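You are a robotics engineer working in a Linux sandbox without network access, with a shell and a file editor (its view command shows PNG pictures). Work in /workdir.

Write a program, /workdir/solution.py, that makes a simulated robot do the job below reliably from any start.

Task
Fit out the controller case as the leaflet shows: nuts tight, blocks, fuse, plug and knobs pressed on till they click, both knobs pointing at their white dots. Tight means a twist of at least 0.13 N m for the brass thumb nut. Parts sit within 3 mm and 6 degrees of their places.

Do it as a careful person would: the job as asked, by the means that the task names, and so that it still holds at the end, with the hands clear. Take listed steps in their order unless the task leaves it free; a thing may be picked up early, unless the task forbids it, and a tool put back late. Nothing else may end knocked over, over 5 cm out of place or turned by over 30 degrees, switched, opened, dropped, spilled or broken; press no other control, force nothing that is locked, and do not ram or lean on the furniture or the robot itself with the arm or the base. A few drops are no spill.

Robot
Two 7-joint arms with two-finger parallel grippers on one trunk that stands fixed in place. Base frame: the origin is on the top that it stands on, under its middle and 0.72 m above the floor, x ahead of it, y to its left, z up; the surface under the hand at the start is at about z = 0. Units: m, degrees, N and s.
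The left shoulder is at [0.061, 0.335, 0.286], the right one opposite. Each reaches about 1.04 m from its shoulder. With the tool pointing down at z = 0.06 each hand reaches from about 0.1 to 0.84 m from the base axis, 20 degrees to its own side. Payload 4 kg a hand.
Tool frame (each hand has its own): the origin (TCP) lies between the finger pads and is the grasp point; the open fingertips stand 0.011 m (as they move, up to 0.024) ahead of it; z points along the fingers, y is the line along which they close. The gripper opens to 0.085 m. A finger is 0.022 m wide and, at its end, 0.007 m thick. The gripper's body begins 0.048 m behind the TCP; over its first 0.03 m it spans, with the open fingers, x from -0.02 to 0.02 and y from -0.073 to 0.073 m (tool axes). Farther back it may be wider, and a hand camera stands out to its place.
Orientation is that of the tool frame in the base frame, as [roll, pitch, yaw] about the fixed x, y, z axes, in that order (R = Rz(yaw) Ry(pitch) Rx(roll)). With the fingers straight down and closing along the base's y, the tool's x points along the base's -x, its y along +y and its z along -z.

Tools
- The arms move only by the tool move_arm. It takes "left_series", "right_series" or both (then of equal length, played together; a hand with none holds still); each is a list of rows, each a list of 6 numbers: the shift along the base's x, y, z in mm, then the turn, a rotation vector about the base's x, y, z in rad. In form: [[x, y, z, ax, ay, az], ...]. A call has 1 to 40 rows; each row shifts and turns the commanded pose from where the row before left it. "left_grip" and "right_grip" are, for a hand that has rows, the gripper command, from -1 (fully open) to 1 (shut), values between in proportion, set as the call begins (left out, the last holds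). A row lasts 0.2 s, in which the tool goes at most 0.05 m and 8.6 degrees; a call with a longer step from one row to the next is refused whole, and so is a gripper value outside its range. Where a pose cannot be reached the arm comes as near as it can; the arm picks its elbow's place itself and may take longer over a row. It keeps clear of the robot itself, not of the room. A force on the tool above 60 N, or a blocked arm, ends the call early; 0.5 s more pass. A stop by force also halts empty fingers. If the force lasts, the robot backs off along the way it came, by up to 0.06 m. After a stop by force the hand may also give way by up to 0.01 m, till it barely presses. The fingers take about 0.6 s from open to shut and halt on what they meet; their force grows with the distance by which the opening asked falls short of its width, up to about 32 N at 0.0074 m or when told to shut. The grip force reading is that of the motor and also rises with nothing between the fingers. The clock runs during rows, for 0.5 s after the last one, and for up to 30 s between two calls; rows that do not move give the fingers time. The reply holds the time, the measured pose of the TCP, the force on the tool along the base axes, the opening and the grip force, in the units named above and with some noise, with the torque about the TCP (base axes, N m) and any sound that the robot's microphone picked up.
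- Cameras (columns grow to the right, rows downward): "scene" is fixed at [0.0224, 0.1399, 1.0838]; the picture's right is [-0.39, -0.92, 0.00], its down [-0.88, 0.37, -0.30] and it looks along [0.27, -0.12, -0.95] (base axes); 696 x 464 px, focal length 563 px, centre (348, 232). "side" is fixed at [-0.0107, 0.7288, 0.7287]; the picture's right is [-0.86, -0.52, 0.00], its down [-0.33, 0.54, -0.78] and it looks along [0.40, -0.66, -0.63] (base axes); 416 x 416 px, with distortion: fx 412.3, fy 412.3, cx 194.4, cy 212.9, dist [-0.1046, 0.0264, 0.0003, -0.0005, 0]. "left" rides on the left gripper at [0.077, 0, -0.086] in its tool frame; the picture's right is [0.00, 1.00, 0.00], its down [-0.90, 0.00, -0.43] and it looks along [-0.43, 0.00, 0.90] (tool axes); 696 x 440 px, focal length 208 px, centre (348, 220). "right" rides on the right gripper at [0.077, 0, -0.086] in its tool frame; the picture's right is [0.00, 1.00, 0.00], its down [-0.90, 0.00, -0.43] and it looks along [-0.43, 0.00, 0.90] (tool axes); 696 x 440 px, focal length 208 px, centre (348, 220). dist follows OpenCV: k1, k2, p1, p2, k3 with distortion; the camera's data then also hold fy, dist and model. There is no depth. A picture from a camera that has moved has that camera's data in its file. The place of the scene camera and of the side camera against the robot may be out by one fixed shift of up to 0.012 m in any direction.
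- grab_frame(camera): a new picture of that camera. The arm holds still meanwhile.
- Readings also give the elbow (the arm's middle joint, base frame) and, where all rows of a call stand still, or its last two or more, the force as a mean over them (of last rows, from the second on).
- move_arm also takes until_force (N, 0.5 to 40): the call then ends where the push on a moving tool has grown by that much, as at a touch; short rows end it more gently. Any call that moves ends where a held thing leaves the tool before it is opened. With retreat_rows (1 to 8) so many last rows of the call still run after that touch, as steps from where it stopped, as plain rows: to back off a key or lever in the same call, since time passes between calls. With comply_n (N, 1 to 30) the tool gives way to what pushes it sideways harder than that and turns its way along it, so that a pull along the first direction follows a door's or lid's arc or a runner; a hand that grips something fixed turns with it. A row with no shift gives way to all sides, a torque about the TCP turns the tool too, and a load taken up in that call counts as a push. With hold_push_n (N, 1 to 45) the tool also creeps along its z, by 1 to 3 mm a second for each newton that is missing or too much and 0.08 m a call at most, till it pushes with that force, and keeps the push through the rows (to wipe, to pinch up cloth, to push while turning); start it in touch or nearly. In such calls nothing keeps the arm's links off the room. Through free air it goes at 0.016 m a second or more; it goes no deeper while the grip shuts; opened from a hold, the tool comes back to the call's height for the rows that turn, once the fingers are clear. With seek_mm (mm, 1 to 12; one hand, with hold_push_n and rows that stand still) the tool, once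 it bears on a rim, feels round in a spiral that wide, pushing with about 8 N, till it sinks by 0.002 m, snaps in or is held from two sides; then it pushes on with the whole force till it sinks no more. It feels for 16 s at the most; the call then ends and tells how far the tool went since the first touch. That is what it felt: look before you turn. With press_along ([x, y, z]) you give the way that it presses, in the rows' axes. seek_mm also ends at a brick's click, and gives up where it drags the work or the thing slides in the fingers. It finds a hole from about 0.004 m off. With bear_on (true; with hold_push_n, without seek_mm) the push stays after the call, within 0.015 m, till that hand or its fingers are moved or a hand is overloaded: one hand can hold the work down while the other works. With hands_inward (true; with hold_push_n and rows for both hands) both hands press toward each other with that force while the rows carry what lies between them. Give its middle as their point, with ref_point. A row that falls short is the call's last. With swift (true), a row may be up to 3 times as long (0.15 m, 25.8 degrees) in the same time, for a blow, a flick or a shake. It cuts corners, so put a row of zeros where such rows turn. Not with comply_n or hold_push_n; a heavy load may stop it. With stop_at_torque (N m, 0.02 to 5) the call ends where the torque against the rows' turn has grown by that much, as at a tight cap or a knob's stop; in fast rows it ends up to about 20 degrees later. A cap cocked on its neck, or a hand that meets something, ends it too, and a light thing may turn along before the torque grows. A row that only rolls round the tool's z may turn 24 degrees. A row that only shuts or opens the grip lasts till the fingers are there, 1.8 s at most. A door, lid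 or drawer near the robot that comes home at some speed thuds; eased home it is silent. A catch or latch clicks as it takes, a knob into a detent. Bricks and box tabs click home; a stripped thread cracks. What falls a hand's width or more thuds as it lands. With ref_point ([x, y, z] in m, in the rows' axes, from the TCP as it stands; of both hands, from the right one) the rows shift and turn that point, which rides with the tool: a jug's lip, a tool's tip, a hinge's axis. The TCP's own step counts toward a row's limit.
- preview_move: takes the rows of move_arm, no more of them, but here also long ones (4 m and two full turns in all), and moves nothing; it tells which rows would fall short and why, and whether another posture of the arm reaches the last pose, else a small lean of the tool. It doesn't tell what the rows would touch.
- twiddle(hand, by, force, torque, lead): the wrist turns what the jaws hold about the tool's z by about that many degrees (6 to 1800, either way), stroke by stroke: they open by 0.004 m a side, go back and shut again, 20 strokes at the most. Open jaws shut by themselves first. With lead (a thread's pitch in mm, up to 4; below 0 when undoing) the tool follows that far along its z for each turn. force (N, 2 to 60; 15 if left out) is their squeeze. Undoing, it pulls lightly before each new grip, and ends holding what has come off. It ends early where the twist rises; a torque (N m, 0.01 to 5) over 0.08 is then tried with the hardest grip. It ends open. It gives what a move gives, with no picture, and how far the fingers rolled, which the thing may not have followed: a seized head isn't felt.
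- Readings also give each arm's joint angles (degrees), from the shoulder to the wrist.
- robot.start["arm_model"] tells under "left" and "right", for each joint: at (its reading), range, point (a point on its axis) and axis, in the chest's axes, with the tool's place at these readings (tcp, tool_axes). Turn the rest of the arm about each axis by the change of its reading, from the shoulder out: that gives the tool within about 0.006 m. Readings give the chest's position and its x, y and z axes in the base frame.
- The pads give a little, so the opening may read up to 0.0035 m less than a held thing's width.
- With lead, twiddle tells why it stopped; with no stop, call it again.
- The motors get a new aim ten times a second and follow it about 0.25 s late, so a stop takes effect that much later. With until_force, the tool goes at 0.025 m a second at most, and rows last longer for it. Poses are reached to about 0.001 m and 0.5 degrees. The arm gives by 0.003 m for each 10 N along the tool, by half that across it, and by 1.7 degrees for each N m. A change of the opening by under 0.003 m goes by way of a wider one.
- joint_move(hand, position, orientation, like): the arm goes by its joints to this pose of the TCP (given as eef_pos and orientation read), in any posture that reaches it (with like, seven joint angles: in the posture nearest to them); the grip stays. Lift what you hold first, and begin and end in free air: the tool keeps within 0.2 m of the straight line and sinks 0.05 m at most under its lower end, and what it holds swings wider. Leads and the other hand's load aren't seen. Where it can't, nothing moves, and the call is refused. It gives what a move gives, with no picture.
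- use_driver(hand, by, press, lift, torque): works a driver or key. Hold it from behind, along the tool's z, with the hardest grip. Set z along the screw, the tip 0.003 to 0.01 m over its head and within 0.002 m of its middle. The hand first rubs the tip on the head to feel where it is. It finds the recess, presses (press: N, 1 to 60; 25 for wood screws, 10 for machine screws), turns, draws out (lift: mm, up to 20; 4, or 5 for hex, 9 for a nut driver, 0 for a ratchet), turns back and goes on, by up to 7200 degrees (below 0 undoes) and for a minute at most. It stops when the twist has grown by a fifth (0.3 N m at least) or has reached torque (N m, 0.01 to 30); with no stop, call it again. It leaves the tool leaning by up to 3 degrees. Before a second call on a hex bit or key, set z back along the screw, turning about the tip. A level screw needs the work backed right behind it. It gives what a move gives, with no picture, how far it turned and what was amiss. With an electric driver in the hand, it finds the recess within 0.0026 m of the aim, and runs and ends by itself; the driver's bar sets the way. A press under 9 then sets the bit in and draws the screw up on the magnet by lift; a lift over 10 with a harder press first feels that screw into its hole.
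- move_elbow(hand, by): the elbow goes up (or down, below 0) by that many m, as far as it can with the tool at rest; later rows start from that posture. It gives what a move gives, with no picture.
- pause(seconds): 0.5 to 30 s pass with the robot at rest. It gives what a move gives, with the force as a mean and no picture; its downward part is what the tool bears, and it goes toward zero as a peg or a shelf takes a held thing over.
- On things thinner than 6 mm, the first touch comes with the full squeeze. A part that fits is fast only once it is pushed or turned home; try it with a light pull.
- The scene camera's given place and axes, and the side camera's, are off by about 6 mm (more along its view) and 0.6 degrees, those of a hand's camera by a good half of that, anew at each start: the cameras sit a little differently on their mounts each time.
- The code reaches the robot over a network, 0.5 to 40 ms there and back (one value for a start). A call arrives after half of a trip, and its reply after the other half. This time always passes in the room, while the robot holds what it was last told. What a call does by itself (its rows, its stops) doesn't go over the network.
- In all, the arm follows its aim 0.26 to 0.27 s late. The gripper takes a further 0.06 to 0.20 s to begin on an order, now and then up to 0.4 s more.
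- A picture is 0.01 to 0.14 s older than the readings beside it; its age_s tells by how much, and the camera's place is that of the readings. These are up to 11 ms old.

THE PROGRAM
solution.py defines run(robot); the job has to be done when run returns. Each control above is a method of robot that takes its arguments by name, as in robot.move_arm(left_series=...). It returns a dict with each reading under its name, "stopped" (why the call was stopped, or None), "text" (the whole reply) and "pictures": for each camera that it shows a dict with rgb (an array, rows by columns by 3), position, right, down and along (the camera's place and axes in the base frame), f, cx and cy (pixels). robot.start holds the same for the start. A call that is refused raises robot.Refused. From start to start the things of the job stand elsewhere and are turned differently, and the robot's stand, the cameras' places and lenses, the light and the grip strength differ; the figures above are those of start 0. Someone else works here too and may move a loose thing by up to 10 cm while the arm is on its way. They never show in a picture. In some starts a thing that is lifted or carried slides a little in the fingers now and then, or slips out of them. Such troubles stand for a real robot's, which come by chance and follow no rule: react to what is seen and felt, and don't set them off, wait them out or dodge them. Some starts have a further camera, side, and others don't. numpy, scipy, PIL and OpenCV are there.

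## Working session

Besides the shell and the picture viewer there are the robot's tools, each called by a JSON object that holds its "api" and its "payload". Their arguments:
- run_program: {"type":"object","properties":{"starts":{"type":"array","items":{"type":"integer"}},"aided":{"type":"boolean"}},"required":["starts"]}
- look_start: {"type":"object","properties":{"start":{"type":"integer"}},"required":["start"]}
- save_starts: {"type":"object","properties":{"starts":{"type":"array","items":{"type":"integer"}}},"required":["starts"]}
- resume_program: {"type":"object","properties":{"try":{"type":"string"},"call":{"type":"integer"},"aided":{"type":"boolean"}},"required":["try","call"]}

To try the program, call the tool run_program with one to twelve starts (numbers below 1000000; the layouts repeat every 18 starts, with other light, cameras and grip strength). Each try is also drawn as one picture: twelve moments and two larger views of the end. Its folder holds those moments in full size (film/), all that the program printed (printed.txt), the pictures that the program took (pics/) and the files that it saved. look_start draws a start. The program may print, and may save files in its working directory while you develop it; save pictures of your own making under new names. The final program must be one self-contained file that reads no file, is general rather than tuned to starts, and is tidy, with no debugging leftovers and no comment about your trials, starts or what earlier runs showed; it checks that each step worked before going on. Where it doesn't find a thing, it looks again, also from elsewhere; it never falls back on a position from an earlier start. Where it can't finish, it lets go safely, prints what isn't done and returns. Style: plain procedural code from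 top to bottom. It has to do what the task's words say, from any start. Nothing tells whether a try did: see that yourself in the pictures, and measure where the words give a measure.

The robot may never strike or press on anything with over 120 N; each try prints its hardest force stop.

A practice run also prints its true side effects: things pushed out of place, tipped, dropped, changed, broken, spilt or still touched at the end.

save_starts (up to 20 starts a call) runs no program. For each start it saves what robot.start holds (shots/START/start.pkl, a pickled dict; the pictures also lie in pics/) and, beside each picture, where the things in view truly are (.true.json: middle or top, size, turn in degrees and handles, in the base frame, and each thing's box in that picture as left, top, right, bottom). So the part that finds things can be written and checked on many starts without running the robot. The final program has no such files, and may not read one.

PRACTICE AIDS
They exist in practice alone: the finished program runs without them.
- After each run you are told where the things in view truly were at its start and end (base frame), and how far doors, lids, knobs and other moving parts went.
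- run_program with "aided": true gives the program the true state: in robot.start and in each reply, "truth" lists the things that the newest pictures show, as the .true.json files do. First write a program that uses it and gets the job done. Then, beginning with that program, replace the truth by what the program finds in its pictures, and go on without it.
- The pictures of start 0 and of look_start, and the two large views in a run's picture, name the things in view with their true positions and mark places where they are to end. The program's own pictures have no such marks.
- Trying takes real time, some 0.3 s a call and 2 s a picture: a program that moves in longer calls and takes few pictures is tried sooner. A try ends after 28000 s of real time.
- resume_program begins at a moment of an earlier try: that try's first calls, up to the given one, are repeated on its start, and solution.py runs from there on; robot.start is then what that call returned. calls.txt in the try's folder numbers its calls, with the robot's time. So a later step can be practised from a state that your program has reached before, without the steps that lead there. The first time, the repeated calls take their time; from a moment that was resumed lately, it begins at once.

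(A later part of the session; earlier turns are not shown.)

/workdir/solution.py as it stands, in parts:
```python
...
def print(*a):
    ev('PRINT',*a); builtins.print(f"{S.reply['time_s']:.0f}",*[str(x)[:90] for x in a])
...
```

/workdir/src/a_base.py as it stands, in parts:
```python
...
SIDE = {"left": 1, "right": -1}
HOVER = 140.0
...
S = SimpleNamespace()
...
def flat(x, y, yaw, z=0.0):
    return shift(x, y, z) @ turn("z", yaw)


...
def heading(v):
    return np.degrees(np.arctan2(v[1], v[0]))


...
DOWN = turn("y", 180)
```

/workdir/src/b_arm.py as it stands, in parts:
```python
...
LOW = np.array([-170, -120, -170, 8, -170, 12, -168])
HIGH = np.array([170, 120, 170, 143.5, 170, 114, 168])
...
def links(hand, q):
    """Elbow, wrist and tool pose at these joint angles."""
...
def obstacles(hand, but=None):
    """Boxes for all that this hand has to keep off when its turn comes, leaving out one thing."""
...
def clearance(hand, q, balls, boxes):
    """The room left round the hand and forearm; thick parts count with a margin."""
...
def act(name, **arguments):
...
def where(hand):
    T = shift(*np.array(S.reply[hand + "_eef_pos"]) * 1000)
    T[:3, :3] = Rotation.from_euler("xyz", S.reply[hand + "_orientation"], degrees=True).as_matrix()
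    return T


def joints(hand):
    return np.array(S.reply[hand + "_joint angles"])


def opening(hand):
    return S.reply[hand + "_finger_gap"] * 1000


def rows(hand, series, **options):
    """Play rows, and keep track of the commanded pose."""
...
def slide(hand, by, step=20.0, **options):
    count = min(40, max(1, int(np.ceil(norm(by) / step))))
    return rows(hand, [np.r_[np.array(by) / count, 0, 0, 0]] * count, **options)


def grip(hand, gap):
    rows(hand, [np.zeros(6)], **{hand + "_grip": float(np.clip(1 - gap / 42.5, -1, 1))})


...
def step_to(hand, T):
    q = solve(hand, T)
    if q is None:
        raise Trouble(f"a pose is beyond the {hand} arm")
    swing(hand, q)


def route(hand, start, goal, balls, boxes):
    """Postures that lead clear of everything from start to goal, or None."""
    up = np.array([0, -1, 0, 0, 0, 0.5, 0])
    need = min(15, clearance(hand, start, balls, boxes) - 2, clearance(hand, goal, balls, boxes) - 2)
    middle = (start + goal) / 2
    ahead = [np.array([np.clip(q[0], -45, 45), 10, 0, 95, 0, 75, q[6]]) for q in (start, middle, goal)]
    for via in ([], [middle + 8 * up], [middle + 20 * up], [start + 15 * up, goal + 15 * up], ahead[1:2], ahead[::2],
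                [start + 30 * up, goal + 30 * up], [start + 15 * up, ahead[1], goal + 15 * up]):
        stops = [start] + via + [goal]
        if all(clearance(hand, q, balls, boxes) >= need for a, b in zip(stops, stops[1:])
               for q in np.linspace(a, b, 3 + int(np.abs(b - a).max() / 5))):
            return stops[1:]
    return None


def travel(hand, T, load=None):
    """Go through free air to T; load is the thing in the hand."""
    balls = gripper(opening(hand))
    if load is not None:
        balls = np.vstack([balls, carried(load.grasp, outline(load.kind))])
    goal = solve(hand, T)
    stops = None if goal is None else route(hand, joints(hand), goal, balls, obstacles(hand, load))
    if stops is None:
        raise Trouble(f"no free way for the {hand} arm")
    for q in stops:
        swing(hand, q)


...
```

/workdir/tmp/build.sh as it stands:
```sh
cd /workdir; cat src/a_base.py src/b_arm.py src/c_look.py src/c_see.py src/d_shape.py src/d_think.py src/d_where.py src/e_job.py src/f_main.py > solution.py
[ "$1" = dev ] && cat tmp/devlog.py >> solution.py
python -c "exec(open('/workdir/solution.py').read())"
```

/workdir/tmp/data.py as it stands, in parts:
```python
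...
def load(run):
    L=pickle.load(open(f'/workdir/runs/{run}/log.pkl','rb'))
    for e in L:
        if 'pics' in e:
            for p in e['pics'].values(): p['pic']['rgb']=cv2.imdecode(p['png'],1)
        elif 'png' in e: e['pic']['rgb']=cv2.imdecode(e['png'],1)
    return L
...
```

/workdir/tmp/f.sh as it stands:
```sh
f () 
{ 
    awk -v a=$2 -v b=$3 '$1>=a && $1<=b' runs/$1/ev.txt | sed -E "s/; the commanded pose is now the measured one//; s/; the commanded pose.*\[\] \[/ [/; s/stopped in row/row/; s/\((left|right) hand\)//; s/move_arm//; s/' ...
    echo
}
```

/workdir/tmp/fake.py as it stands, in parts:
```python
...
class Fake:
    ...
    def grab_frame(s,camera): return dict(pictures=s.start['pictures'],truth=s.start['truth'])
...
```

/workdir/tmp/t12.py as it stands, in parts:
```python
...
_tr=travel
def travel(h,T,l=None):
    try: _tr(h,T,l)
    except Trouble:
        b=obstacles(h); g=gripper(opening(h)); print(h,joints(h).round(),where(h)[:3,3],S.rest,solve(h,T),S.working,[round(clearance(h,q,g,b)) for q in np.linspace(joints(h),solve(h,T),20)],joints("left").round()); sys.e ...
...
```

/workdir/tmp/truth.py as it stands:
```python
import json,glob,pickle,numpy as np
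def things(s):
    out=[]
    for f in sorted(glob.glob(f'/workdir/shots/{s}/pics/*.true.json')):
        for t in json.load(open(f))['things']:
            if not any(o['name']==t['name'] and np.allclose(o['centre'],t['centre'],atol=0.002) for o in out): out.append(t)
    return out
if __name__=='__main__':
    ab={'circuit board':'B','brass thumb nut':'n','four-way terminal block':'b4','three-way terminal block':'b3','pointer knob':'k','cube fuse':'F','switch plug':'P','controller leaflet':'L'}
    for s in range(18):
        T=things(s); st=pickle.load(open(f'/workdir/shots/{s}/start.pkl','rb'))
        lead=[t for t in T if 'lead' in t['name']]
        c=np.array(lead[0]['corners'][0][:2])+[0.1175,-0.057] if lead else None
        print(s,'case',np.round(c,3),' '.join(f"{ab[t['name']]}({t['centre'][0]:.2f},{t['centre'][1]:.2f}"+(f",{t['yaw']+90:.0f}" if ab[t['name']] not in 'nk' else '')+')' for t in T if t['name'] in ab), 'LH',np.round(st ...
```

```bash
cd /workdir; export OMP_NUM_THREADS=1 OPENBLAS_NUM_THREADS=1; (timeout 400 python tmp/t12.py 10 10 10 10 10 10 10 10 10 10 10 10 10 10 10 10 10 10 10 10 10 10 10 10| tail -1 & timeout 400 python tmp/t12.py 11 8 7 10 15 17 9 11 8 7 10 15 17 9 11 8 7 10 15 17 9 11 8 7 10 15 17 9| tail -1; wait)
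```

```text
 -5.89950437e-16  6.30000000e+01  5.34045704e+01] right [33, -10, -15, -27, -22, 4, 39, 79, 92, 95, 101, 113, 134, 158, 161, 165, 169, 155, 112, 69] [ -60.    5.    0.  112.   -0.   63. -148.]
9 [4, 6] [11111] bo:r0/0 nu:r0/0 nu:r0/0 nu:r0/0 bl:r0/0 bl:r15/15 bl:l15/15 [r45 314,-469,1.0] fu:r0/0 kn:r0/0 kn:r0/0 [r15 434,-109,1.0] pl:r0/0 11
```

```bash
cd /workdir; cat > tmp/sub.py <<'E'
def sub(p,old,new):
    p='/workdir/'+p; s=open(p).read(); assert s.count(old)==1,(p,old,s.count(old)); open(p,'w').write(s.replace(old,new))
def between(p,a,b,new):
    p='/workdir/'+p; s=open(p).read(); i=s.index(a); j=len(s) if b is None else s.index(b,i); open(p,'w').write(s[:i]+new+s[j:])
E
python - <<'E'
exec(open('/workdir/tmp/sub.py').read())
between('src/b_arm.py','def route(','def travel(','''def route(hand, start, goal, balls, boxes, tries=0):
    """Postures that lead clear of everything from start to goal, or None; the last tries are random detours."""
    up = np.array([0, -1, 0, 0, 0, 0.5, 0])
    need = min(15, clearance(hand, start, balls, boxes) - 2, clearance(hand, goal, balls, boxes) - 2)
    middle = (start + goal) / 2
    ahead = [np.array([np.clip(q[0], -45, 45), 10, 0, 95, 0, 75, q[6]]) for q in (start, middle, goal)]
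    detours = [[], [middle + 8 * up], [middle + 20 * up], [start + 15 * up, goal + 15 * up], ahead[1:2], ahead[::2],
               [start + 30 * up, goal + 30 * up], [start + 15 * up, ahead[1], goal + 15 * up]]
    for i in range(tries):
        near = np.random.normal([start, middle, goal], (20, 15, 0, 20, 0, 10, 20))
        detours.append([np.clip(q, LOW + 1, HIGH - 1) for q in (near[:1], near[2:], near[::2], near)[i % 4]])
    for via in detours:
        stops = [start] + via + [goal]
        if all(links(hand, q)[2][2, 3] > HOVER - 26 for q in via) and all(
                clearance(hand, q, balls, boxes) >= need for a, b in zip(stops, stops[1:])
                for q in np.linspace(a, b, 3 + int(np.abs(b - a).max() / 5))):
            return stops[1:]
    return None


''')
sub('src/b_arm.py','balls, obstacles(hand, load))','balls, obstacles(hand, load), 1000)')
E
export OMP_NUM_THREADS=1 OPENBLAS_NUM_THREADS=1; (timeout 250 python tmp/t12.py 10 10 10 10 10 10 10 10 10 10 10 10 10 10 10 10 10 10 10 10| cut -c1-20,120- | tail -3 & timeout 250 python tmp/t12.py 10 10 10 10 10 10 10 10 10 10 10 10 10 10 10 10 10 10 10 10| cut -c1-20,120-| tail -3; wait); sh tmp/build.sh dev
```

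```text
10 [6, 6] [11111] bo pl:r30/30g12 13
10 [6, 6] [11111] bo pl:r30/30g12 10
10 [6, 6] [11111] bo pl:r30/30g12 9
10 [6, 6] [11111] bo pl:r30/30g12 12
10 [6, 6] [11111] bo pl:r30/30g12 10
10 [6, 6] [11111] bo pl:r30/30g12 11
```

{"api": "run_program", "payload": {"starts": [0,1,5,7,10,14], "aided": true}}

```text
start 0: the program did not end by itself; ended at 80 s after 53 calls; force stops 0; side effects: none; picture: runs/021_start0/film.png
truly, at the start (base frame, m): circuit board middle [0.431, -0.301, 0.018], turned -85.0 degrees; brass thumb nut middle [0.282, 0.323, 0.008], turned -88.0 degrees; brass thumb nut middle [0.379, 0.336, 0.008], turned 110.0 degrees; brass thumb nut middle [0.326, 0.183, 0.008], turned 108.0 degrees; four-way terminal block middle [0.216, 0.226, 0.011], turned -41.0 degrees; three-way terminal block middle [0.381, 0.137, 0.011], turned -152.0 degrees; four-way terminal block middle [0.265, 0.173, 0.011], turned -29.0 degrees; pointer knob middle [0.431, 0.143, 0.01], turned -65.0 degrees; pointer knob middle [0.433, 0.318, 0.01], turned -153.0 degrees; cube fuse middle [0.064, -0.058, 0.011], turned 6.0 degrees; switch plug middle [0.393, 0.213, 0.009], turned 40.0 degrees; folded orange t-shirt middle [0.399, 0.548, 0.029], turned -89.0 degrees; folded orange t-shirt middle [0.406, 0.551, 0.009], turned -91.0 degrees; orange switch lead middle [0.335, 0.132, 0.03]; controller leaflet middle [0.679, 0.01, 0.133], turned -90.0 degrees
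truly, at the end (base frame, m): circuit board middle [0.431, -0.301, 0.018], turned -85.0 degrees; brass thumb nut middle [0.282, 0.323, 0.008], turned -88.0 degrees; brass thumb nut middle [0.379, 0.336, 0.008], turned 110.0 degrees; brass thumb nut middle [0.326, 0.183, 0.008], turned 108.0 degrees; four-way terminal block middle [0.216, 0.226, 0.011], turned -41.0 degrees; three-way terminal block middle [0.381, 0.137, 0.011], turned -152.0 degrees; four-way terminal block middle [0.265, 0.173, 0.011], turned -29.0 degrees; pointer knob middle [0.431, 0.143, 0.01], turned -65.0 degrees; pointer knob middle [0.433, 0.318, 0.01], turned -153.0 degrees; cube fuse middle [0.064, -0.058, 0.011], turned 6.0 degrees; switch plug middle [0.393, 0.213, 0.009], turned 40.0 degrees; orange switch lead middle [0.335, 0.132, 0.03]; folded orange t-shirt middle [0.399, 0.548, 0.029], turned -89.0 degrees; folded orange t-shirt middle [0.406, 0.551, 0.009], turned -91.0 degrees; controller leaflet middle [0.679, 0.01, 0.133], turned -90.0 degrees

start 1: the program did not end by itself; ended at 74 s after 49 calls; force stops 0; side effects: none; picture: runs/021_start1/film.png
truly, at the start (base frame, m): circuit board middle [0.689, -0.728, 0.018], turned -62.0 degrees; brass thumb nut middle [0.518, -0.362, 0.008], turned 97.0 degrees; brass thumb nut middle [0.565, -0.203, 0.008], turned 137.0 degrees; brass thumb nut middle [0.576, -0.134, 0.008], turned -148.0 degrees; four-way terminal block middle [0.477, -0.402, 0.011], turned -63.0 degrees; three-way terminal block middle [0.464, -0.313, 0.011], turned -94.0 degrees; four-way terminal block middle [0.658, -0.276, 0.011], turned -60.0 degrees; pointer knob middle [0.711, -0.222, 0.01], turned -172.0 degrees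; pointer knob middle [0.58, -0.06, 0.01], turned -47.0 degrees; cube fuse middle [0.941, -0.615, 0.011], turned -125.0 degrees; switch plug middle [0.663, -0.211, 0.009], turned -17.0 degrees; folded orange t-shirt middle [0.319, -0.038, 0.029], turned -44.0 degrees; folded orange t-shirt middle [0.321, -0.031, 0.009], turned -46.0 degrees; orange switch lead middle [0.607, -0.344, 0.045]
truly, at the end (base frame, m): circuit board middle [0.761, -0.793, 0.018], turned -67.0 degrees; brass thumb nut middle [0.518, -0.362, 0.008], turned 97.0 degrees; brass thumb nut middle [0.565, -0.203, 0.008], turned 137.0 degrees; brass thumb nut middle [0.576, -0.134, 0.008], turned -148.0 degrees; four-way terminal block middle [0.477, -0.402, 0.011], turned -63.0 degrees; three-way terminal block middle [0.464, -0.313, 0.011], turned -94.0 degrees; four-way terminal block middle [0.658, -0.276, 0.011], turned -60.0 degrees; pointer knob middle [0.711, -0.222, 0.01], turned -172.0 degrees; pointer knob middle [0.58, -0.06, 0.01], turned -47.0 degrees; cube fuse middle [0.941, -0.615, 0.011], turned -125.0 degrees; switch plug middle [0.663, -0.211, 0.009], turned -17.0 degrees; orange switch lead middle [0.607, -0.344, 0.045]; folded orange t-shirt middle [0.319, -0.038, 0.029], turned -44.0 degrees; folded orange t-shirt middle [0.321, -0.031, 0.009], turned -46.0 degrees
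truly, parts that move: second ball valve lever turns from 90 (shut) to 0 (open) degrees: -0 at the start, -0 to -0 on the way, -0 at the end
73 board: the board isn't where it was

start 5: the program did not end by itself; ended at 84 s after 53 calls; force stops 0; side effects: none; picture: runs/021_start5/film.png
truly, at the start (base frame, m): circuit board middle [0.313, -0.232, 0.018], turned 88.0 degrees; brass thumb nut middle [0.169, 0.325, 0.008], turned 67.0 degrees; brass thumb nut middle [0.298, 0.227, 0.008], turned -81.0 degrees; brass thumb nut middle [0.491, 0.223, 0.008], turned -32.0 degrees; four-way terminal block middle [0.245, 0.161, 0.011], turned -58.0 degrees; three-way terminal block middle [0.303, 0.287, 0.011], turned -103.0 degrees; four-way terminal block middle [0.375, 0.212, 0.011], turned -95.0 degrees; pointer knob middle [0.551, 0.301, 0.01], turned -15.0 degrees; pointer knob middle [0.6, 0.31, 0.01], turned 88.0 degrees; cube fuse middle [0.322, -0.362, 0.011], turned 99.0 degrees; switch plug middle [0.464, 0.165, 0.009], turned 141.0 degrees; controller leaflet middle [0.669, 0.028, 0.133], turned -92.0 degrees; orange switch lead middle [0.372, 0.138, 0.041]; folded orange t-shirt middle [0.398, 0.548, 0.029], turned -89.0 degrees; folded orange t-shirt middle [0.405, 0.551, 0.009], turned -91.0 degrees
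truly, at the end (base frame, m): circuit board middle [0.313, -0.232, 0.018], turned 88.0 degrees; brass thumb nut middle [0.169, 0.325, 0.008], turned 67.0 degrees; brass thumb nut middle [0.298, 0.227, 0.008], turned -81.0 degrees; brass thumb nut middle [0.491, 0.223, 0.008], turned -32.0 degrees; four-way terminal block middle [0.245, 0.161, 0.011], turned -58.0 degrees; three-way terminal block middle [0.303, 0.287, 0.011], turned -103.0 degrees; four-way terminal block middle [0.375, 0.212, 0.011], turned -95.0 degrees; pointer knob middle [0.551, 0.301, 0.01], turned -15.0 degrees; pointer knob middle [0.6, 0.31, 0.01], turned 88.0 degrees; cube fuse middle [0.322, -0.362, 0.011], turned 99.0 degrees; switch plug middle [0.464, 0.165, 0.009], turned 141.0 degrees; orange switch lead middle [0.372, 0.138, 0.041]; folded orange t-shirt middle [0.398, 0.548, 0.029], turned -89.0 degrees; folded orange t-shirt middle [0.405, 0.551, 0.009], turned -91.0 degrees; controller leaflet middle [0.669, 0.028, 0.133], turned -92.0 degrees

start 7: the program did not end by itself; ended at 78 s after 53 calls; force stops 0; side effects: none; picture: runs/021_start7/film.png
truly, at the start (base frame, m): circuit board middle [0.226, -0.376, 0.018], turned -11.0 degrees; brass thumb nut middle [0.311, 0.347, 0.008], turned -123.0 degrees; brass thumb nut middle [0.35, 0.303, 0.008], turned 74.0 degrees; brass thumb nut middle [0.344, 0.189, 0.008], turned -148.0 degrees; four-way terminal block middle [0.249, 0.152, 0.011], turned 8.0 degrees; three-way terminal block middle [0.268, 0.232, 0.011], turned -46.0 degrees; four-way terminal block middle [0.429, 0.138, 0.011], turned 139.0 degrees; pointer knob middle [0.547, 0.226, 0.01], turned 26.0 degrees; pointer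 knob middle [0.608, 0.247, 0.01], turned -159.0 degrees; cube fuse middle [0.44, -0.251, 0.011], turned 132.0 degrees; switch plug middle [0.456, 0.183, 0.007], turned 9.0 degrees; orange switch lead middle [0.354, 0.149, 0.042]; controller leaflet middle [0.677, -0.008, 0.133], turned -88.0 degrees; folded orange t-shirt middle [0.399, 0.548, 0.029], turned -89.0 degrees; folded orange t-shirt middle [0.406, 0.551, 0.009], turned -91.0 degrees
truly, at the end (base frame, m): circuit board middle [0.226, -0.376, 0.018], turned -11.0 degrees; brass thumb nut middle [0.311, 0.347, 0.008], turned -123.0 degrees; brass thumb nut middle [0.35, 0.303, 0.008], turned 74.0 degrees; brass thumb nut middle [0.344, 0.189, 0.008], turned -148.0 degrees; four-way terminal block middle [0.249, 0.152, 0.011], turned 8.0 degrees; three-way terminal block middle [0.268, 0.232, 0.011], turned -46.0 degrees; four-way terminal block middle [0.429, 0.138, 0.011], turned 139.0 degrees; pointer knob middle [0.547, 0.226, 0.01], turned 26.0 degrees; pointer knob middle [0.608, 0.247, 0.01], turned -159.0 degrees; cube fuse middle [0.44, -0.251, 0.011], turned 132.0 degrees; switch plug middle [0.456, 0.183, 0.007], turned 9.0 degrees; orange switch lead middle [0.354, 0.149, 0.042]; folded orange t-shirt middle [0.399, 0.548, 0.029], turned -89.0 degrees; folded orange t-shirt middle [0.406, 0.551, 0.009], turned -91.0 degrees

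start 10: the program did not end by itself; ended at 110 s after 54 calls; force stops 0; side effects: none; picture: runs/021_start10/film.png
truly, at the start (base frame, m): circuit board middle [0.337, -0.292, 0.018], turned 55.0 degrees; brass thumb nut middle [0.118, 0.279, 0.008], turned 115.0 degrees; brass thumb nut middle [0.338, 0.197, 0.008], turned 112.0 degrees; brass thumb nut middle [0.243, 0.308, 0.008], turned -161.0 degrees; four-way terminal block middle [0.146, 0.131, 0.011], turned -135.0 degrees; three-way terminal block middle [0.287, 0.137, 0.011], turned -81.0 degrees; four-way terminal block middle [0.376, 0.21, 0.011], turned -96.0 degrees; pointer knob middle [0.452, 0.271, 0.01], turned -121.0 degrees; pointer knob middle [0.366, 0.329, 0.01], turned 42.0 degrees; cube fuse middle [0.028, -0.203, 0.011], turned -138.0 degrees; switch plug middle [0.43, 0.152, 0.009], turned -115.0 degrees; controller leaflet middle [0.592, -0.025, 0.133], turned -92.0 degrees; orange switch lead middle [0.304, 0.137, 0.034]; folded orange t-shirt middle [0.349, 0.548, 0.029], turned -89.0 degrees
truly, at the end (base frame, m): circuit board middle [0.337, -0.292, 0.018], turned 55.0 degrees; brass thumb nut middle [0.118, 0.279, 0.008], turned 115.0 degrees; brass thumb nut middle [0.338, 0.197, 0.008], turned 112.0 degrees; brass thumb nut middle [0.243, 0.308, 0.008], turned -161.0 degrees; four-way terminal block middle [0.146, 0.131, 0.011], turned -135.0 degrees; three-way terminal block middle [0.287, 0.137, 0.011], turned -81.0 degrees; four-way terminal block middle [0.376, 0.21, 0.011], turned -96.0 degrees; pointer knob middle [0.452, 0.271, 0.01], turned -121.0 degrees; pointer knob middle [0.366, 0.329, 0.01], turned 42.0 degrees; cube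 fuse middle [0.028, -0.203, 0.011], turned -138.0 degrees; switch plug middle [0.43, 0.152, 0.009], turned -115.0 degrees; folded orange t-shirt middle [0.349, 0.548, 0.029], turned -89.0 degrees; folded orange t-shirt middle [0.356, 0.551, 0.009], turned -91.0 degrees; controller leaflet middle [0.592, -0.025, 0.133], turned -92.0 degrees; orange switch lead middle [0.304, 0.137, 0.034]

start 14: the program ran to its end; ended at 1465 s after 471 calls; force stops 0; side effects: none; picture: runs/021_start14/film.png
truly, at the start (base frame, m): circuit board middle [0.353, -0.23, 0.018], turned 99.0 degrees; brass thumb nut middle [0.19, 0.324, 0.008], turned -27.0 degrees; brass thumb nut middle [0.294, 0.346, 0.008], turned 168.0 degrees; brass thumb nut middle [0.396, 0.307, 0.008], turned 15.0 degrees; four-way terminal block middle [0.132, 0.219, 0.011], turned 30.0 degrees; three-way terminal block middle [0.323, 0.238, 0.011], turned -154.0 degrees; four-way terminal block middle [0.501, 0.179, 0.011], turned -149.0 degrees; pointer knob middle [0.406, 0.207, 0.01], turned -9.0 degrees; pointer knob middle [0.372, 0.265, 0.01], turned -140.0 degrees; cube fuse middle [0.141, -0.269, 0.011], turned -103.0 degrees; switch plug middle [0.454, 0.137, 0.009], turned -97.0 degrees; orange switch lead middle [0.334, 0.128, 0.03]; folded orange t-shirt middle [0.398, 0.548, 0.029], turned -89.0 degrees; folded orange t-shirt middle [0.405, 0.551, 0.009], turned -91.0 degrees; controller leaflet middle [0.66, 0.059, 0.133], turned -88.0 degrees
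truly, at the end (base frame, m): circuit board middle [0.405, 0.01, 0.049], turned -90.0 degrees; brass thumb nut middle [0.365, 0.055, 0.041], turned 93.0 degrees; brass thumb nut middle [0.365, -0.035, 0.041], turned -46.0 degrees; brass thumb nut middle [0.365, 0.01, 0.041], turned -153.0 degrees; four-way terminal block middle [0.132, 0.219, 0.011], turned 30.0 degrees; three-way terminal block middle [0.323, 0.238, 0.011], turned -154.0 degrees; four-way terminal block middle [0.501, 0.179, 0.011], turned -149.0 degrees; pointer knob middle [0.406, 0.207, 0.01], turned -9.0 degrees; pointer knob middle [0.372, 0.265, 0.01], turned -140.0 degrees; cube fuse middle [0.141, -0.269, 0.011], turned -103.0 degrees; switch plug middle [0.454, 0.137, 0.009], turned -97.0 degrees; folded orange t-shirt middle [0.398, 0.548, 0.029], turned -89.0 degrees; folded orange t-shirt middle [0.405, 0.551, 0.009], turned -91.0 degrees
1206 nut: the nut didn't come tight
1232 nut: the nut doesn't come free
1257 nut: the nut doesn't come free
1282 nut: the nut doesn't come free
1307 nut: the nut doesn't come free
1333 nut: the nut doesn't come free
1359 nut: the nut doesn't come free
1384 nut: the nut doesn't come free
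1410 nut: the nut doesn't come free
1434 nut: the nut doesn't come free
1460 nut: the nut doesn't come free
1460 Stopped because the nut couldn't be fitted. Not fitted: nut, block4, block3, block4, fuse,
wall 1663
```

```bash
cd /workdir; free -m; cat /sys/fs/cgroup/memory.max /sys/fs/cgroup/memory.events 2>/dev/null; dmesg 2>/dev/null | grep -i -E "oom|killed" | tail -5 | cut -c1-220; ls runs/021_start0; tail -3 runs/021_start0/printed.txt; tail -2 runs/021_start0/calls.txt | cut -c1-200; source tmp/f.sh; f 021_start14 0 1260
```

```text
               total        used        free      shared  buff/cache   available
Mem:            3984         339        3615          13         253        3645
Swap:              0           0           0
calls.txt
film
film.png
pics
printed.txt
solution.py
52 79.7 s pause
53 79.7 s grab_frame
62 case [395.02, 10.18] -0.1 [left, right] 12
87 survey 17 leaflet [567.0, 55.0]
87 == fit board
106 inspect board [341.0, -232.0, 18.0] #18+3 -> board[341, -232, 18] y-171 t0 q1.79 (err [0.2, 0.2, 0.2] 0 tilt 0) | others: []
114 confirm #21 right lean 0 board[341, -232, 18] y-171 t0 q1.84 (err [-0.2, 0.3, 0.2] 0 tilt 0) moved [-0.5, 0.1, 0.0] 
133 check_hold #22 right lean 0 board[417, 11, 79] y-0 t0 q1.68 (err [-0.6, -0.3, -0.5] -0 tilt 0) moved [0.4, -0.0, -0.1] pitch -0.1 believed err [-0.6, -0.8, -0.3] -0 t
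136 {until_force: 7} -> row 9 : the force on the tool changed [] [417.2, 11.1, 70.1] F [-0.3, 0.0, -2.1] gap 34.0
148 check_seat #25 right lean 0 board[417, 10, 49] y-0 t0 q1.64 (err [0.5, -0.5, -0.1] -0 tilt 0) moved [0.4, 0.3, -0.3] 
148 == fit nut
158 inspect nut [398.0, 310.0, 9.0] #26+3 -> nut[396, 307, 8] y2 t0 q1.70 (err [-0.0, 0.2, -0.5] 0 tilt 0) | others: []
172 confirm #29 left lean 0 nut[396, 308, 8] y1 t0 q1.36 (err [0.2, 0.6, -0.5] 0 tilt 0) moved [0.2, 0.4, 0.0] 
196 check_hold #30 left lean 0 nut[365, 10, 69] y-150 t7 q1.10 (err [0.3, -0.2, 0.0] 0 tilt 0) moved [-0.6, -0.0, -0.5] pitch -6.8 believed err [-0.0, 0.1, -0.7] 0 tilt 0
199 {until_force: 3} -> row 6 : the force on the tool changed [] [365.4, 9.8, 66.4] F [-0.4, 0.5, 0.0] gap 17.0
208 {hold_push_n: 4} -> None [] [365.6, 9.9, 65.7] F [-0.9, 0.1, 3.3] gap 17.0
209 {until_force: 4} -> row 4 : the force on the tool changed [] [365.6, 9.9, 65.7] F [-0.2, -1.0, -0.2] gap 17.0
286 twiddle {by: 1800, lead: 0.8, torque: 0.18} -> None [] [365.0, 9.7, 64.6] F [0.6, 0.4, -0.1] gap 27.7
367 twiddle {by: 1800, lead: 0.8, torque: 0.18} -> None [] [365.1, 10.4, 63.5] F [0.3, 0.8, 0.4] gap 27.7
388 twiddle {by: 1800, lead: 0.8, torque: 0.18} -> the twist at the wrist rose to the torque asked for [] [364.8, 10.3, 62.9] F [0.0, 0.2, 0.1] gap 27.7
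395 check_seat #32 left lean 0 nut[365, 10, 42] y-150 t0 q1.40 (err [0.3, 0.5, 1.2] 0 tilt 0) moved [0.3, 0.3, 0.7] 
395 == fit nut
406 inspect nut [294.0, 346.0, 8.0] #33+3 -> nut[294, 346, 8] y-1 t0 q1.44 (err [-0.1, -0.0, -0.5] 0 tilt 0) | others: [nut[190, 324, 8] y-171 t0 q0.91 (err [-0.3, 0.0, -
406 staging (8, left, 15, [355.0, 190.0, 7.0], np.float64(1.0))
415 confirm #36 left lean 15 nut[294, 346, 8] y-3 t0 q1.50 (err [-0.2, 0.0, -0.5] 0 tilt 0) moved [-0.1, 0.1, 0.0] 
428 {until_force: 3} -> row 8 : the force on the tool changed [] [359.7, 191.1, 31.4] F [0.3, 0.2, -0.9] gap 18.0
441 inspect nut [356.0, 190.0, 8.0] #37+3 -> nut[356, 190, 8] y-5 t0 q1.63 (err [-0.4, 0.1, -0.5] 0 tilt 0) | others: []
453 confirm #40 left lean 0 nut[356, 190, 8] y-1 t0 q1.29 (err [-0.2, 0.1, -0.5] 0 tilt 0) moved [0.2, 0.0, 0.0] 
473 check_hold #41 left lean 0 nut[365, -36, 68] y165 t5 q1.08 (err [0.3, -2.1, -1.3] 0 tilt 0) moved [-1.6, -0.0, 0.5] pitch -4.6 believed err [-0.2, -0.7, 1.3] 0 tilt 0
476 {until_force: 3} -> row 6 : the force on the tool changed [] [365.2, -35.7, 65.7] F [-0.8, 0.4, 0.6] gap 17.5
484 {hold_push_n: 4} -> None [] [365.4, -35.2, 64.4] F [1.1, 2.9, 6.5] gap 17.5
486 {until_force: 4} -> row 5 : the force on the tool changed [] [365.5, -35.1, 64.5] F [0.9, 0.0, -1.0] gap 17.5
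562 twiddle {by: 1800, lead: 0.8, torque: 0.18} -> None [] [365.1, -35.0, 65.5] F [0.5, 0.6, 0.0] gap 27.6
633 twiddle {by: 1800, lead: 0.8, torque: 0.18} -> None [] [365.2, -34.2, 63.2] F [-0.5, 0.5, -0.4] gap 27.6
653 twiddle {by: 1800, lead: 0.8, torque: 0.18} -> the twist at the wrist rose to the torque asked for [] [365.3, -34.8, 63.0] F [0.0, 0.5, 0.2] gap 27.6
661 check_seat #43 left lean 0 nut[365, -35, 42] y165 t0 q1.43 (err [0.2, 0.5, 1.0] 0 tilt 0) moved [0.3, 0.3, 0.5] 
661 == fit nut
671 inspect nut [190.0, 324.0, 8.0] #44+3 -> nut[190, 323, 8] y2 t0 q1.42 (err [-0.2, -0.5, -0.5] 0 tilt 0) | others: []
671 staging (61, right, 15, [275.0, 190.0, 8.0], np.float64(1.0))
685 confirm #47 right lean 15 nut[190, 324, 8] y1 t0 q1.54 (err [-0.1, -0.3, -0.5] 0 tilt 0) moved [0.1, 0.2, 0.0] 
699 {until_force: 3} -> row 7 : the force on the tool changed [] [279.2, 191.2, 32.0] F [-0.1, -1.2, 0.6] gap 17.6
711 inspect nut [276.0, 190.0, 9.0] #48+3 -> nut[276, 190, 8] y-5 t0 q1.37 (err [-0.5, -0.5, -0.5] 0 tilt 0) | others: [knob[323, 225, 9] y8 t167 q0.64 (err [-48.8, -40.4
720 confirm #51 right lean 0 nut[277, 190, 8] y-8 t0 q1.59 (err [-0.5, -0.7, -0.5] 0 tilt 0) moved [0.1, -0.2, 0.0] 
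739 check_hold #52 right lean 0 nut[367, 56, 68] y150 t6 q1.28 (err [1.6, 1.1, -1.4] 0 tilt 0) moved [-1.6, 0.0, 0.8] pitch -5.5 believed err [0.4, 0.3, -0.5] 0 tilt 0)
742 {until_force: 3} -> row 6 : the force on the tool changed [] [365.3, 55.5, 65.8] F [0.2, 0.2, 0.2] gap 18.0
751 {hold_push_n: 4} -> None [] [364.9, 55.3, 64.9] F [-0.3, -0.6, 2.2] gap 18.0
753 {until_force: 4} -> row 4 : the force on the tool changed [] [364.9, 55.3, 64.9] F [0.4, -0.1, -0.6] gap 18.0
829 twiddle {by: 1800, lead: 0.8, torque: 0.18} -> None [] [364.5, 54.8, 66.4] F [1.0, -1.3, 0.1] gap 27.9
900 twiddle {by: 1800, lead: 0.8, torque: 0.18} -> None [] [364.8, 55.4, 64.5] F [-0.2, -1.1, -0.4] gap 27.9
977 twiddle {by: 1800, lead: 0.8, torque: 0.18} -> None [] [365.1, 55.8, 65.2] F [0.6, 0.2, -0.1] gap 27.9
1051 twiddle {by: 1800, lead: 0.8, torque: 0.18} -> None [] [365.0, 55.4, 64.4] F [0.5, 0.2, -0.1] gap 27.9
1123 twiddle {by: 1800, lead: 0.8, torque: 0.18} -> None [] [365.2, 55.4, 64.9] F [0.2, 0.0, 0.3] gap 27.9
1204 twiddle {by: 1800, lead: 0.8, torque: 0.18} -> None [] [364.7, 55.4, 65.3] F [1.1, 0.1, -0.5] gap 27.9
1206 PRINT nut: the nut didnt come tight
1214 inspect nut [365.0, 55.0, 44.0] #53+3 -> nut[365, 55, 42] y1 t0 q1.29 (err [-0.3, 0.1, 0.5] 0 tilt 0) | others: []
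1223 confirm #56 right lean 0 nut[365, 55, 42] y-1 t0 q1.24 (err [0.1, 0.3, 0.5] 0 tilt 0) moved [0.5, 0.2, 0.0] 
1229 {until_force: 12} -> row 3 : the force on the tool changed [] [365.2, 55.2, 63.6] F [0.6, -1.0, 2.8] gap 17.5
1232 PRINT nut: the nut doesnt come free
1240 inspect nut [365.0, 55.0, 43.0] #57+3 -> nut[365, 55, 42] y2 t0 q1.28 (err [-0.0, 0.2, 0.5] 0 tilt 0) | others: []
1248 confirm #60 right lean 0 nut[365, 55, 42] y4 t0 q1.49 (err [-0.1, 0.0, 0.5] 0 tilt 0) moved [-0.1, -0.2, 0.0] 
1254 {until_force: 12} -> row 3 : the force on the tool changed [] [365.2, 55.1, 62.2] F [1.2, 0.7, 0.3] gap 17.9
1257 PRINT nut: the nut doesnt come free
```

```bash
cd /workdir; grep -n twiddle runs/021_start14/calls.txt | cut -c1-120 | head -4; cat src/a_base.py src/b_arm.py > solution.py; cat >> solution.py <<'E'

def run(robot):
    vars(S).update(robot=robot, reply=robot.start, clicked=False, working='left', held=None)
    S.aim = {hand: where(hand) for hand in SIDE}; h='left'
    def st(tag): print(tag, round(S.reply['time_s']), 'yaw', round(heading(where(h)[:2,1]),1), 'Tz', S.reply[h+'_torque'][2], 'g', round(opening(h),1), S.reply[h+'_grip_force'], S.reply['stopped'] and S.reply['stopped'][:60], [l for l in S.reply['text'].splitlines() if l.startswith('heard')])
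    print([l for l in S.reply['text'].splitlines() if 'eef' not in l and 'right' not in l and 'chest' not in l], [k for k in S.reply if 'left' not in k and 'right' not in k])
    for k in range(2):
        act('twiddle',hand=h,by=1800 if k==0 else 300,lead=0.8,torque=0.18); S.aim[h]=where(h); st('tw'); print([l for l in S.reply['text'].splitlines() if 'roll' in l or 'turn' in l], joints(h)[6])
    rows(h,[[0,0,0,0,0,np.radians(8)]]*12); 
    for lim in (0.18,0.18,0.25):
        grip(h,0); act('pause',seconds=0.5); st('shut')
        rows(h,[[0,0,0,0,0,-np.radians(1.5)]]*20,stop_at_torque=lim); st('stop %s'%lim); act('pause',seconds=0.5); st('  after'); grip(h,28); S.aim[h]=where(h)
    grip(h,0); o=[]
    for i in range(20):
        rows(h,[[0,0,0,0,0,-np.radians(1.5)]]*2+[np.zeros(6)]*2); o.append((S.reply[h+'_torque'][2],*[l for l in S.reply['text'].splitlines() if l.startswith('heard')]))
    print(o); grip(h,28)
E
```

```text
121:121 286.4 s twiddle
122:122 367.1 s twiddle
123:123 387.5 s twiddle
186:186 562.3 s twiddle
```

{"api": "resume_program", "payload": {"try": "021_start14", "call": 122}}

```text
start 14: the program ran to its end; ended at 461 s after 40 calls; force stops 0; side effects: none; picture: runs/022_start14/film.png
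truly, at the start (base frame, m): circuit board middle [0.353, -0.23, 0.018], turned 99.0 degrees; brass thumb nut middle [0.19, 0.324, 0.008], turned -27.0 degrees; brass thumb nut middle [0.294, 0.346, 0.008], turned 168.0 degrees; brass thumb nut middle [0.396, 0.307, 0.008], turned 15.0 degrees; four-way terminal block middle [0.132, 0.219, 0.011], turned 30.0 degrees; three-way terminal block middle [0.323, 0.238, 0.011], turned -154.0 degrees; four-way terminal block middle [0.501, 0.179, 0.011], turned -149.0 degrees; pointer knob middle [0.406, 0.207, 0.01], turned -9.0 degrees; pointer knob middle [0.372, 0.265, 0.01], turned -140.0 degrees; cube fuse middle [0.141, -0.269, 0.011], turned -103.0 degrees; switch plug middle [0.454, 0.137, 0.009], turned -97.0 degrees; orange switch lead middle [0.334, 0.128, 0.03]; folded orange t-shirt middle [0.398, 0.548, 0.029], turned -89.0 degrees; folded orange t-shirt middle [0.405, 0.551, 0.009], turned -91.0 degrees; controller leaflet middle [0.66, 0.059, 0.133], turned -88.0 degrees
truly, at the end (base frame, m): circuit board middle [0.405, 0.01, 0.049], turned -90.0 degrees; brass thumb nut middle [0.19, 0.324, 0.008], turned -27.0 degrees; brass thumb nut middle [0.294, 0.346, 0.008], turned 168.0 degrees; brass thumb nut middle [0.365, 0.01, 0.041], turned -160.0 degrees; four-way terminal block middle [0.132, 0.219, 0.011], turned 30.0 degrees; three-way terminal block middle [0.323, 0.238, 0.011], turned -154.0 degrees; four-way terminal block middle [0.501, 0.179, 0.011], turned -149.0 degrees; pointer knob middle [0.406, 0.207, 0.01], turned -9.0 degrees; pointer knob middle [0.372, 0.265, 0.01], turned -140.0 degrees; cube fuse middle [0.141, -0.269, 0.011], turned -103.0 degrees; switch plug middle [0.454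, 0.137, 0.009], turned -97.0 degrees; orange switch lead middle [0.334, 0.128, 0.03]; controller leaflet middle [0.66, 0.059, 0.133], turned -88.0 degrees
['time_s: 367.1', 'left_orientation: [-179.8, 0.7, 104.7]', 'left_ft_force: [-0.4, 0.3, 0.7]', 'left_mean force: [0.05, 0.27, -0.05]', 'left_torque: [0.0, 0.0, -0.02]', 'left_finger_gap: 0.0278', 'left_grip_force: 0.1', 'left_joint angles: [10.7, 52.8, -58.5, 105.2, 55.1, 55.2, 161.3]', 'left_elbow: [0.3878, 0.2776, 0.5439]', 'fingers rolled: 917.0', 'strokes: 7'] ['stopped', 'text', 'time_s', 'chest position', 'chest axes', 'fingers rolled', 'strokes', 'pictures', 'arm_model']
tw 388 yaw -173.8 Tz -0.01 g 27.8 0.1 the twist at the wrist rose to the torque asked for []
['fingers rolled: 2.0'] 23.3
tw 402 yaw 125.1 Tz -0.02 g 27.8 0.1 the twist at the wrist rose to the torque asked for []
['fingers rolled: 49.0'] 70.0
shut 407 yaw -138.7 Tz -0.04 g 17.2 24.8 None []
stop 0.18 409 yaw -144.4 Tz 0.05 g 17.7 24.8 stopped in row 5 (left hand): the torque grew by the amount  []
  after 410 yaw -144.3 Tz 0.03 g 17.7 24.9 None []
shut 414 yaw -144.2 Tz -0.02 g 17.9 24.8 None []
stop 0.18 418 yaw -174.1 Tz 0.03 g 17.9 24.8 None []
  after 419 yaw -174.2 Tz 0.11 g 17.9 24.8 None []
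shut 423 yaw -174.2 Tz 0.07 g 17.5 24.8 None []
stop 0.25 428 yaw 155.9 Tz 0.12 g 17.5 24.5 None []
  after 429 yaw 155.8 Tz 0.06 g 17.5 24.5 None []
[(0.13,), (0.09,), (0.12,), (0.09,), (-0.01,), (0.01,), (0.05,), (-0.05,), (0.01,), (0.07,), (0.08,), (0.06,), (0.09,), (0.09,), (0.07,), (0.03,), (-0.01,), (0.02,), (0.0,), (0.07,)]
```

```bash
cd /workdir; python - <<'E'
import pickle
L=pickle.load(open('runs/021_start14/log.pkl','rb'))
for i in (32,43,55,60,len(L)-1):
    t=L[i]['truth']; t=t['things'] if isinstance(t,dict) else t
    print(i,[ (x['centre'],x['yaw']) for x in t if 'nut' in x['name'] and x['centre'][2]>0.03])
print([x for x in t if 'nut' in x['name']][0])
E
cat src/a_base.py src/b_arm.py > solution.py; cat >> solution.py <<'E'

def run(robot):
    vars(S).update(robot=robot, reply=robot.start, clicked=False, working='left', held=None)
    S.aim = {hand: where(hand) for hand in SIDE}; h='left'
    def yaw():
        t=robot.grab_frame(camera=h)['truth']; t=t['things'] if isinstance(t,dict) else t
        return [(x['yaw'],x['centre'][2]) for x in t if 'nut' in x['name'] and x['centre'][2]>0.03]
    def st(tag): print(tag, round(S.reply['time_s']), 'hand', round(heading(where(h)[:2,1])), 'Tz', S.reply[h+'_torque'][2], S.reply['stopped'] and S.reply['stopped'][-34:], S.reply.get('fingers rolled'), [l for l in S.reply['text'].splitlines() if l.startswith('heard')], yaw())
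    def home(): 
        S.aim[h]=where(h); step_to(h,flat(365,10,-90,62.5)@DOWN)
    st('start'); slide(h,(0,0,25)); step_to(h,flat(365,10,-90,90)@DOWN); home()
    for lim in (0.06,0.06,0.06,0.08,0.10,0.13,0.16,0.2,0.25,0.3):
        grip(h,0); rows(h,[[0,0,0,0,0,-np.radians(4)]]*15,stop_at_torque=lim); st('roll %s'%lim); grip(h,28); home()
    for f,tq in ((15,0.18),(15,0.18),(40,0.18),(40,0.25),(60,0.35)):
        act('twiddle',hand=h,by=300,lead=0.8,torque=tq,force=f); st('tw %s %s'%(f,tq)); home()
    for lim in (0.06,0.1,0.13,0.16,0.2,0.25):
        grip(h,0); rows(h,[[0,0,0,0,0,np.radians(4)]]*6,stop_at_torque=lim); st('undo %s'%lim); grip(h,28); home()
E
```

```text
32 [([0.365, 0.01, 0.041], -154.0)]
43 [([0.365, -0.035, 0.041], -46.0), ([0.365, 0.01, 0.041], -154.0)]
55 [([0.365, 0.055, 0.041], 93.0), ([0.365, -0.035, 0.041], -46.0), ([0.365, 0.01, 0.041], -153.0)]
60 [([0.365, 0.055, 0.041], 93.0), ([0.365, -0.035, 0.041], -46.0), ([0.365, 0.01, 0.041], -153.0)]
92 [([0.365, 0.055, 0.041], 93.0), ([0.365, -0.035, 0.041], -46.0), ([0.365, 0.01, 0.041], -153.0)]
{'name': 'brass thumb nut', 'centre': [0.365, 0.055, 0.041], 'size': [0.018, 0.018, 0.015], 'yaw': 93.0, 'tilt': 0, 'foot_top_z': [0.033, 0.048]}
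```

{"api": "resume_program", "payload": {"try": "021_start14", "call": 122, "aided": true}}

```text
start 14: the program ran to its end; ended at 584 s after 99 calls; force stops 0; side effects: none; picture: runs/023_start14/film.png
truly, at the start (base frame, m): circuit board middle [0.353, -0.23, 0.018], turned 99.0 degrees; brass thumb nut middle [0.19, 0.324, 0.008], turned -27.0 degrees; brass thumb nut middle [0.294, 0.346, 0.008], turned 168.0 degrees; brass thumb nut middle [0.396, 0.307, 0.008], turned 15.0 degrees; four-way terminal block middle [0.132, 0.219, 0.011], turned 30.0 degrees; three-way terminal block middle [0.323, 0.238, 0.011], turned -154.0 degrees; four-way terminal block middle [0.501, 0.179, 0.011], turned -149.0 degrees; pointer knob middle [0.406, 0.207, 0.01], turned -9.0 degrees; pointer knob middle [0.372, 0.265, 0.01], turned -140.0 degrees; cube fuse middle [0.141, -0.269, 0.011], turned -103.0 degrees; switch plug middle [0.454, 0.137, 0.009], turned -97.0 degrees; orange switch lead middle [0.334, 0.128, 0.03]; folded orange t-shirt middle [0.398, 0.548, 0.029], turned -89.0 degrees; folded orange t-shirt middle [0.405, 0.551, 0.009], turned -91.0 degrees; controller leaflet middle [0.66, 0.059, 0.133], turned -88.0 degrees
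truly, at the end (base frame, m): circuit board middle [0.406, 0.01, 0.049], turned -90.0 degrees; brass thumb nut middle [0.19, 0.324, 0.008], turned -27.0 degrees; brass thumb nut middle [0.294, 0.346, 0.008], turned 168.0 degrees; brass thumb nut middle [0.365, 0.01, 0.041], turned 133.0 degrees; four-way terminal block middle [0.132, 0.219, 0.011], turned 30.0 degrees; three-way terminal block middle [0.323, 0.238, 0.011], turned -154.0 degrees; four-way terminal block middle [0.501, 0.179, 0.011], turned -149.0 degrees; pointer knob middle [0.406, 0.207, 0.01], turned -9.0 degrees; pointer knob middle [0.372, 0.265, 0.01], turned -140.0 degrees; cube fuse middle [0.141, -0.269, 0.011], turned -103.0 degrees; switch plug middle [0.454, 0.137, 0.009], turned -97.0 degrees; orange switch lead middle [0.334, 0.128, 0.03]; controller leaflet middle [0.66, 0.059, 0.133], turned -88.0 degrees
start 367 hand 15 Tz -0.02 None 917.0 [] [(-153.0, 0.041)]
roll 0.06 388 hand -19 Tz -0.1 anded pose is now the measured one None [] [(-154.0, 0.041)]
roll 0.06 393 hand 0 Tz -0.08 anded pose is now the measured one None [] [(-154.0, 0.041)]
roll 0.06 397 hand -1 Tz -0.06 anded pose is now the measured one None [] [(-154.0, 0.041)]
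roll 0.08 402 hand -21 Tz -0.1 anded pose is now the measured one None [] [(-154.0, 0.041)]
roll 0.1 406 hand -1 Tz 0.01 anded pose is now the measured one None [] [(-154.0, 0.041)]
roll 0.13 412 hand -23 Tz -0.02 anded pose is now the measured one None [] [(-154.0, 0.041)]
roll 0.16 418 hand -24 Tz -0.03 anded pose is now the measured one None [] [(-154.0, 0.041)]
roll 0.2 427 hand -60 Tz 0.12 None None [] [(-156.0, 0.041)]
roll 0.25 436 hand -60 Tz 0.17 None None [] [(-156.0, 0.041)]
roll 0.3 446 hand -60 Tz 0.11 None None [] [(-157.0, 0.041)]
tw 15 0.18 476 hand 56 Tz -0.03 None 300.0 [] [(-160.0, 0.041)]
tw 15 0.18 491 hand -2 Tz 0.21 the grip shut on nothing 0.0 [] [(132.0, 0.041)]
tw 40 0.18 504 hand -1 Tz -0.01 wrist rose to the torque asked for 1.0 [] [(133.0, 0.041)]
tw 40 0.25 518 hand -1 Tz 0.03 wrist rose to the torque asked for 1.0 [] [(133.0, 0.041)]
tw 60 0.35 544 hand -61 Tz -0.02 wrist rose to the torque asked for 58.0 [] [(133.0, 0.041)]
undo 0.06 549 hand 1 Tz -0.04 anded pose is now the measured one None [] [(133.0, 0.041)]
undo 0.1 558 hand 0 Tz -0.15 anded pose is now the measured one None [] [(133.0, 0.041)]
undo 0.13 564 hand 24 Tz -0.08 None None [] [(133.0, 0.041)]
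undo 0.16 571 hand 5 Tz 0.0 anded pose is now the measured one None [] [(133.0, 0.041)]
undo 0.2 576 hand 24 Tz -0.05 None None [] [(133.0, 0.041)]
undo 0.25 582 hand 24 Tz 0.0 None None [] [(133.0, 0.041)]
```

```bash
cd /workdir; ls runs/023_start14/pics | grep png | tr '\n' ' '; grep -n -E "twiddle" runs/023_start14/calls.txt | cut -c1-150 | tail -6; python - <<'E'
import cv2,glob,numpy as np
f=sorted(glob.glob('runs/023_start14/pics/*_left.png'))[-13:-5]
ims=[cv2.resize(cv2.imread(x)[215:335,268:428],None,fx=2.5,fy=2.5,interpolation=cv2.INTER_CUBIC) for x in f]
for x,im in zip(f,ims): cv2.putText(im,x.split('/')[-1],(5,15),0,0.5,(0,255,255))
cv2.imwrite('tmp/a.png',np.vstack([np.hstack(ims[:4]),np.hstack(ims[4:])]))
E
```

```text
151_left.png 158_left.png 163_left.png 168_left.png 173_left.png 178_left.png 184_left.png 189_left.png 194_left.png 200_left.png 205_left.png 210_left.png 213_left.png 217_left.png 220_left.png 224_left.png 228_left.png 233_left.png 238_left.png 243_left.png 249_left.png 254_left.png 122:122 367.1 s twiddle
177:177 475.5 s twiddle
180:180 490.6 s twiddle
183:183 503.9 s twiddle
186:186 518.0 s twiddle
189:189 544.1 s twiddle
```

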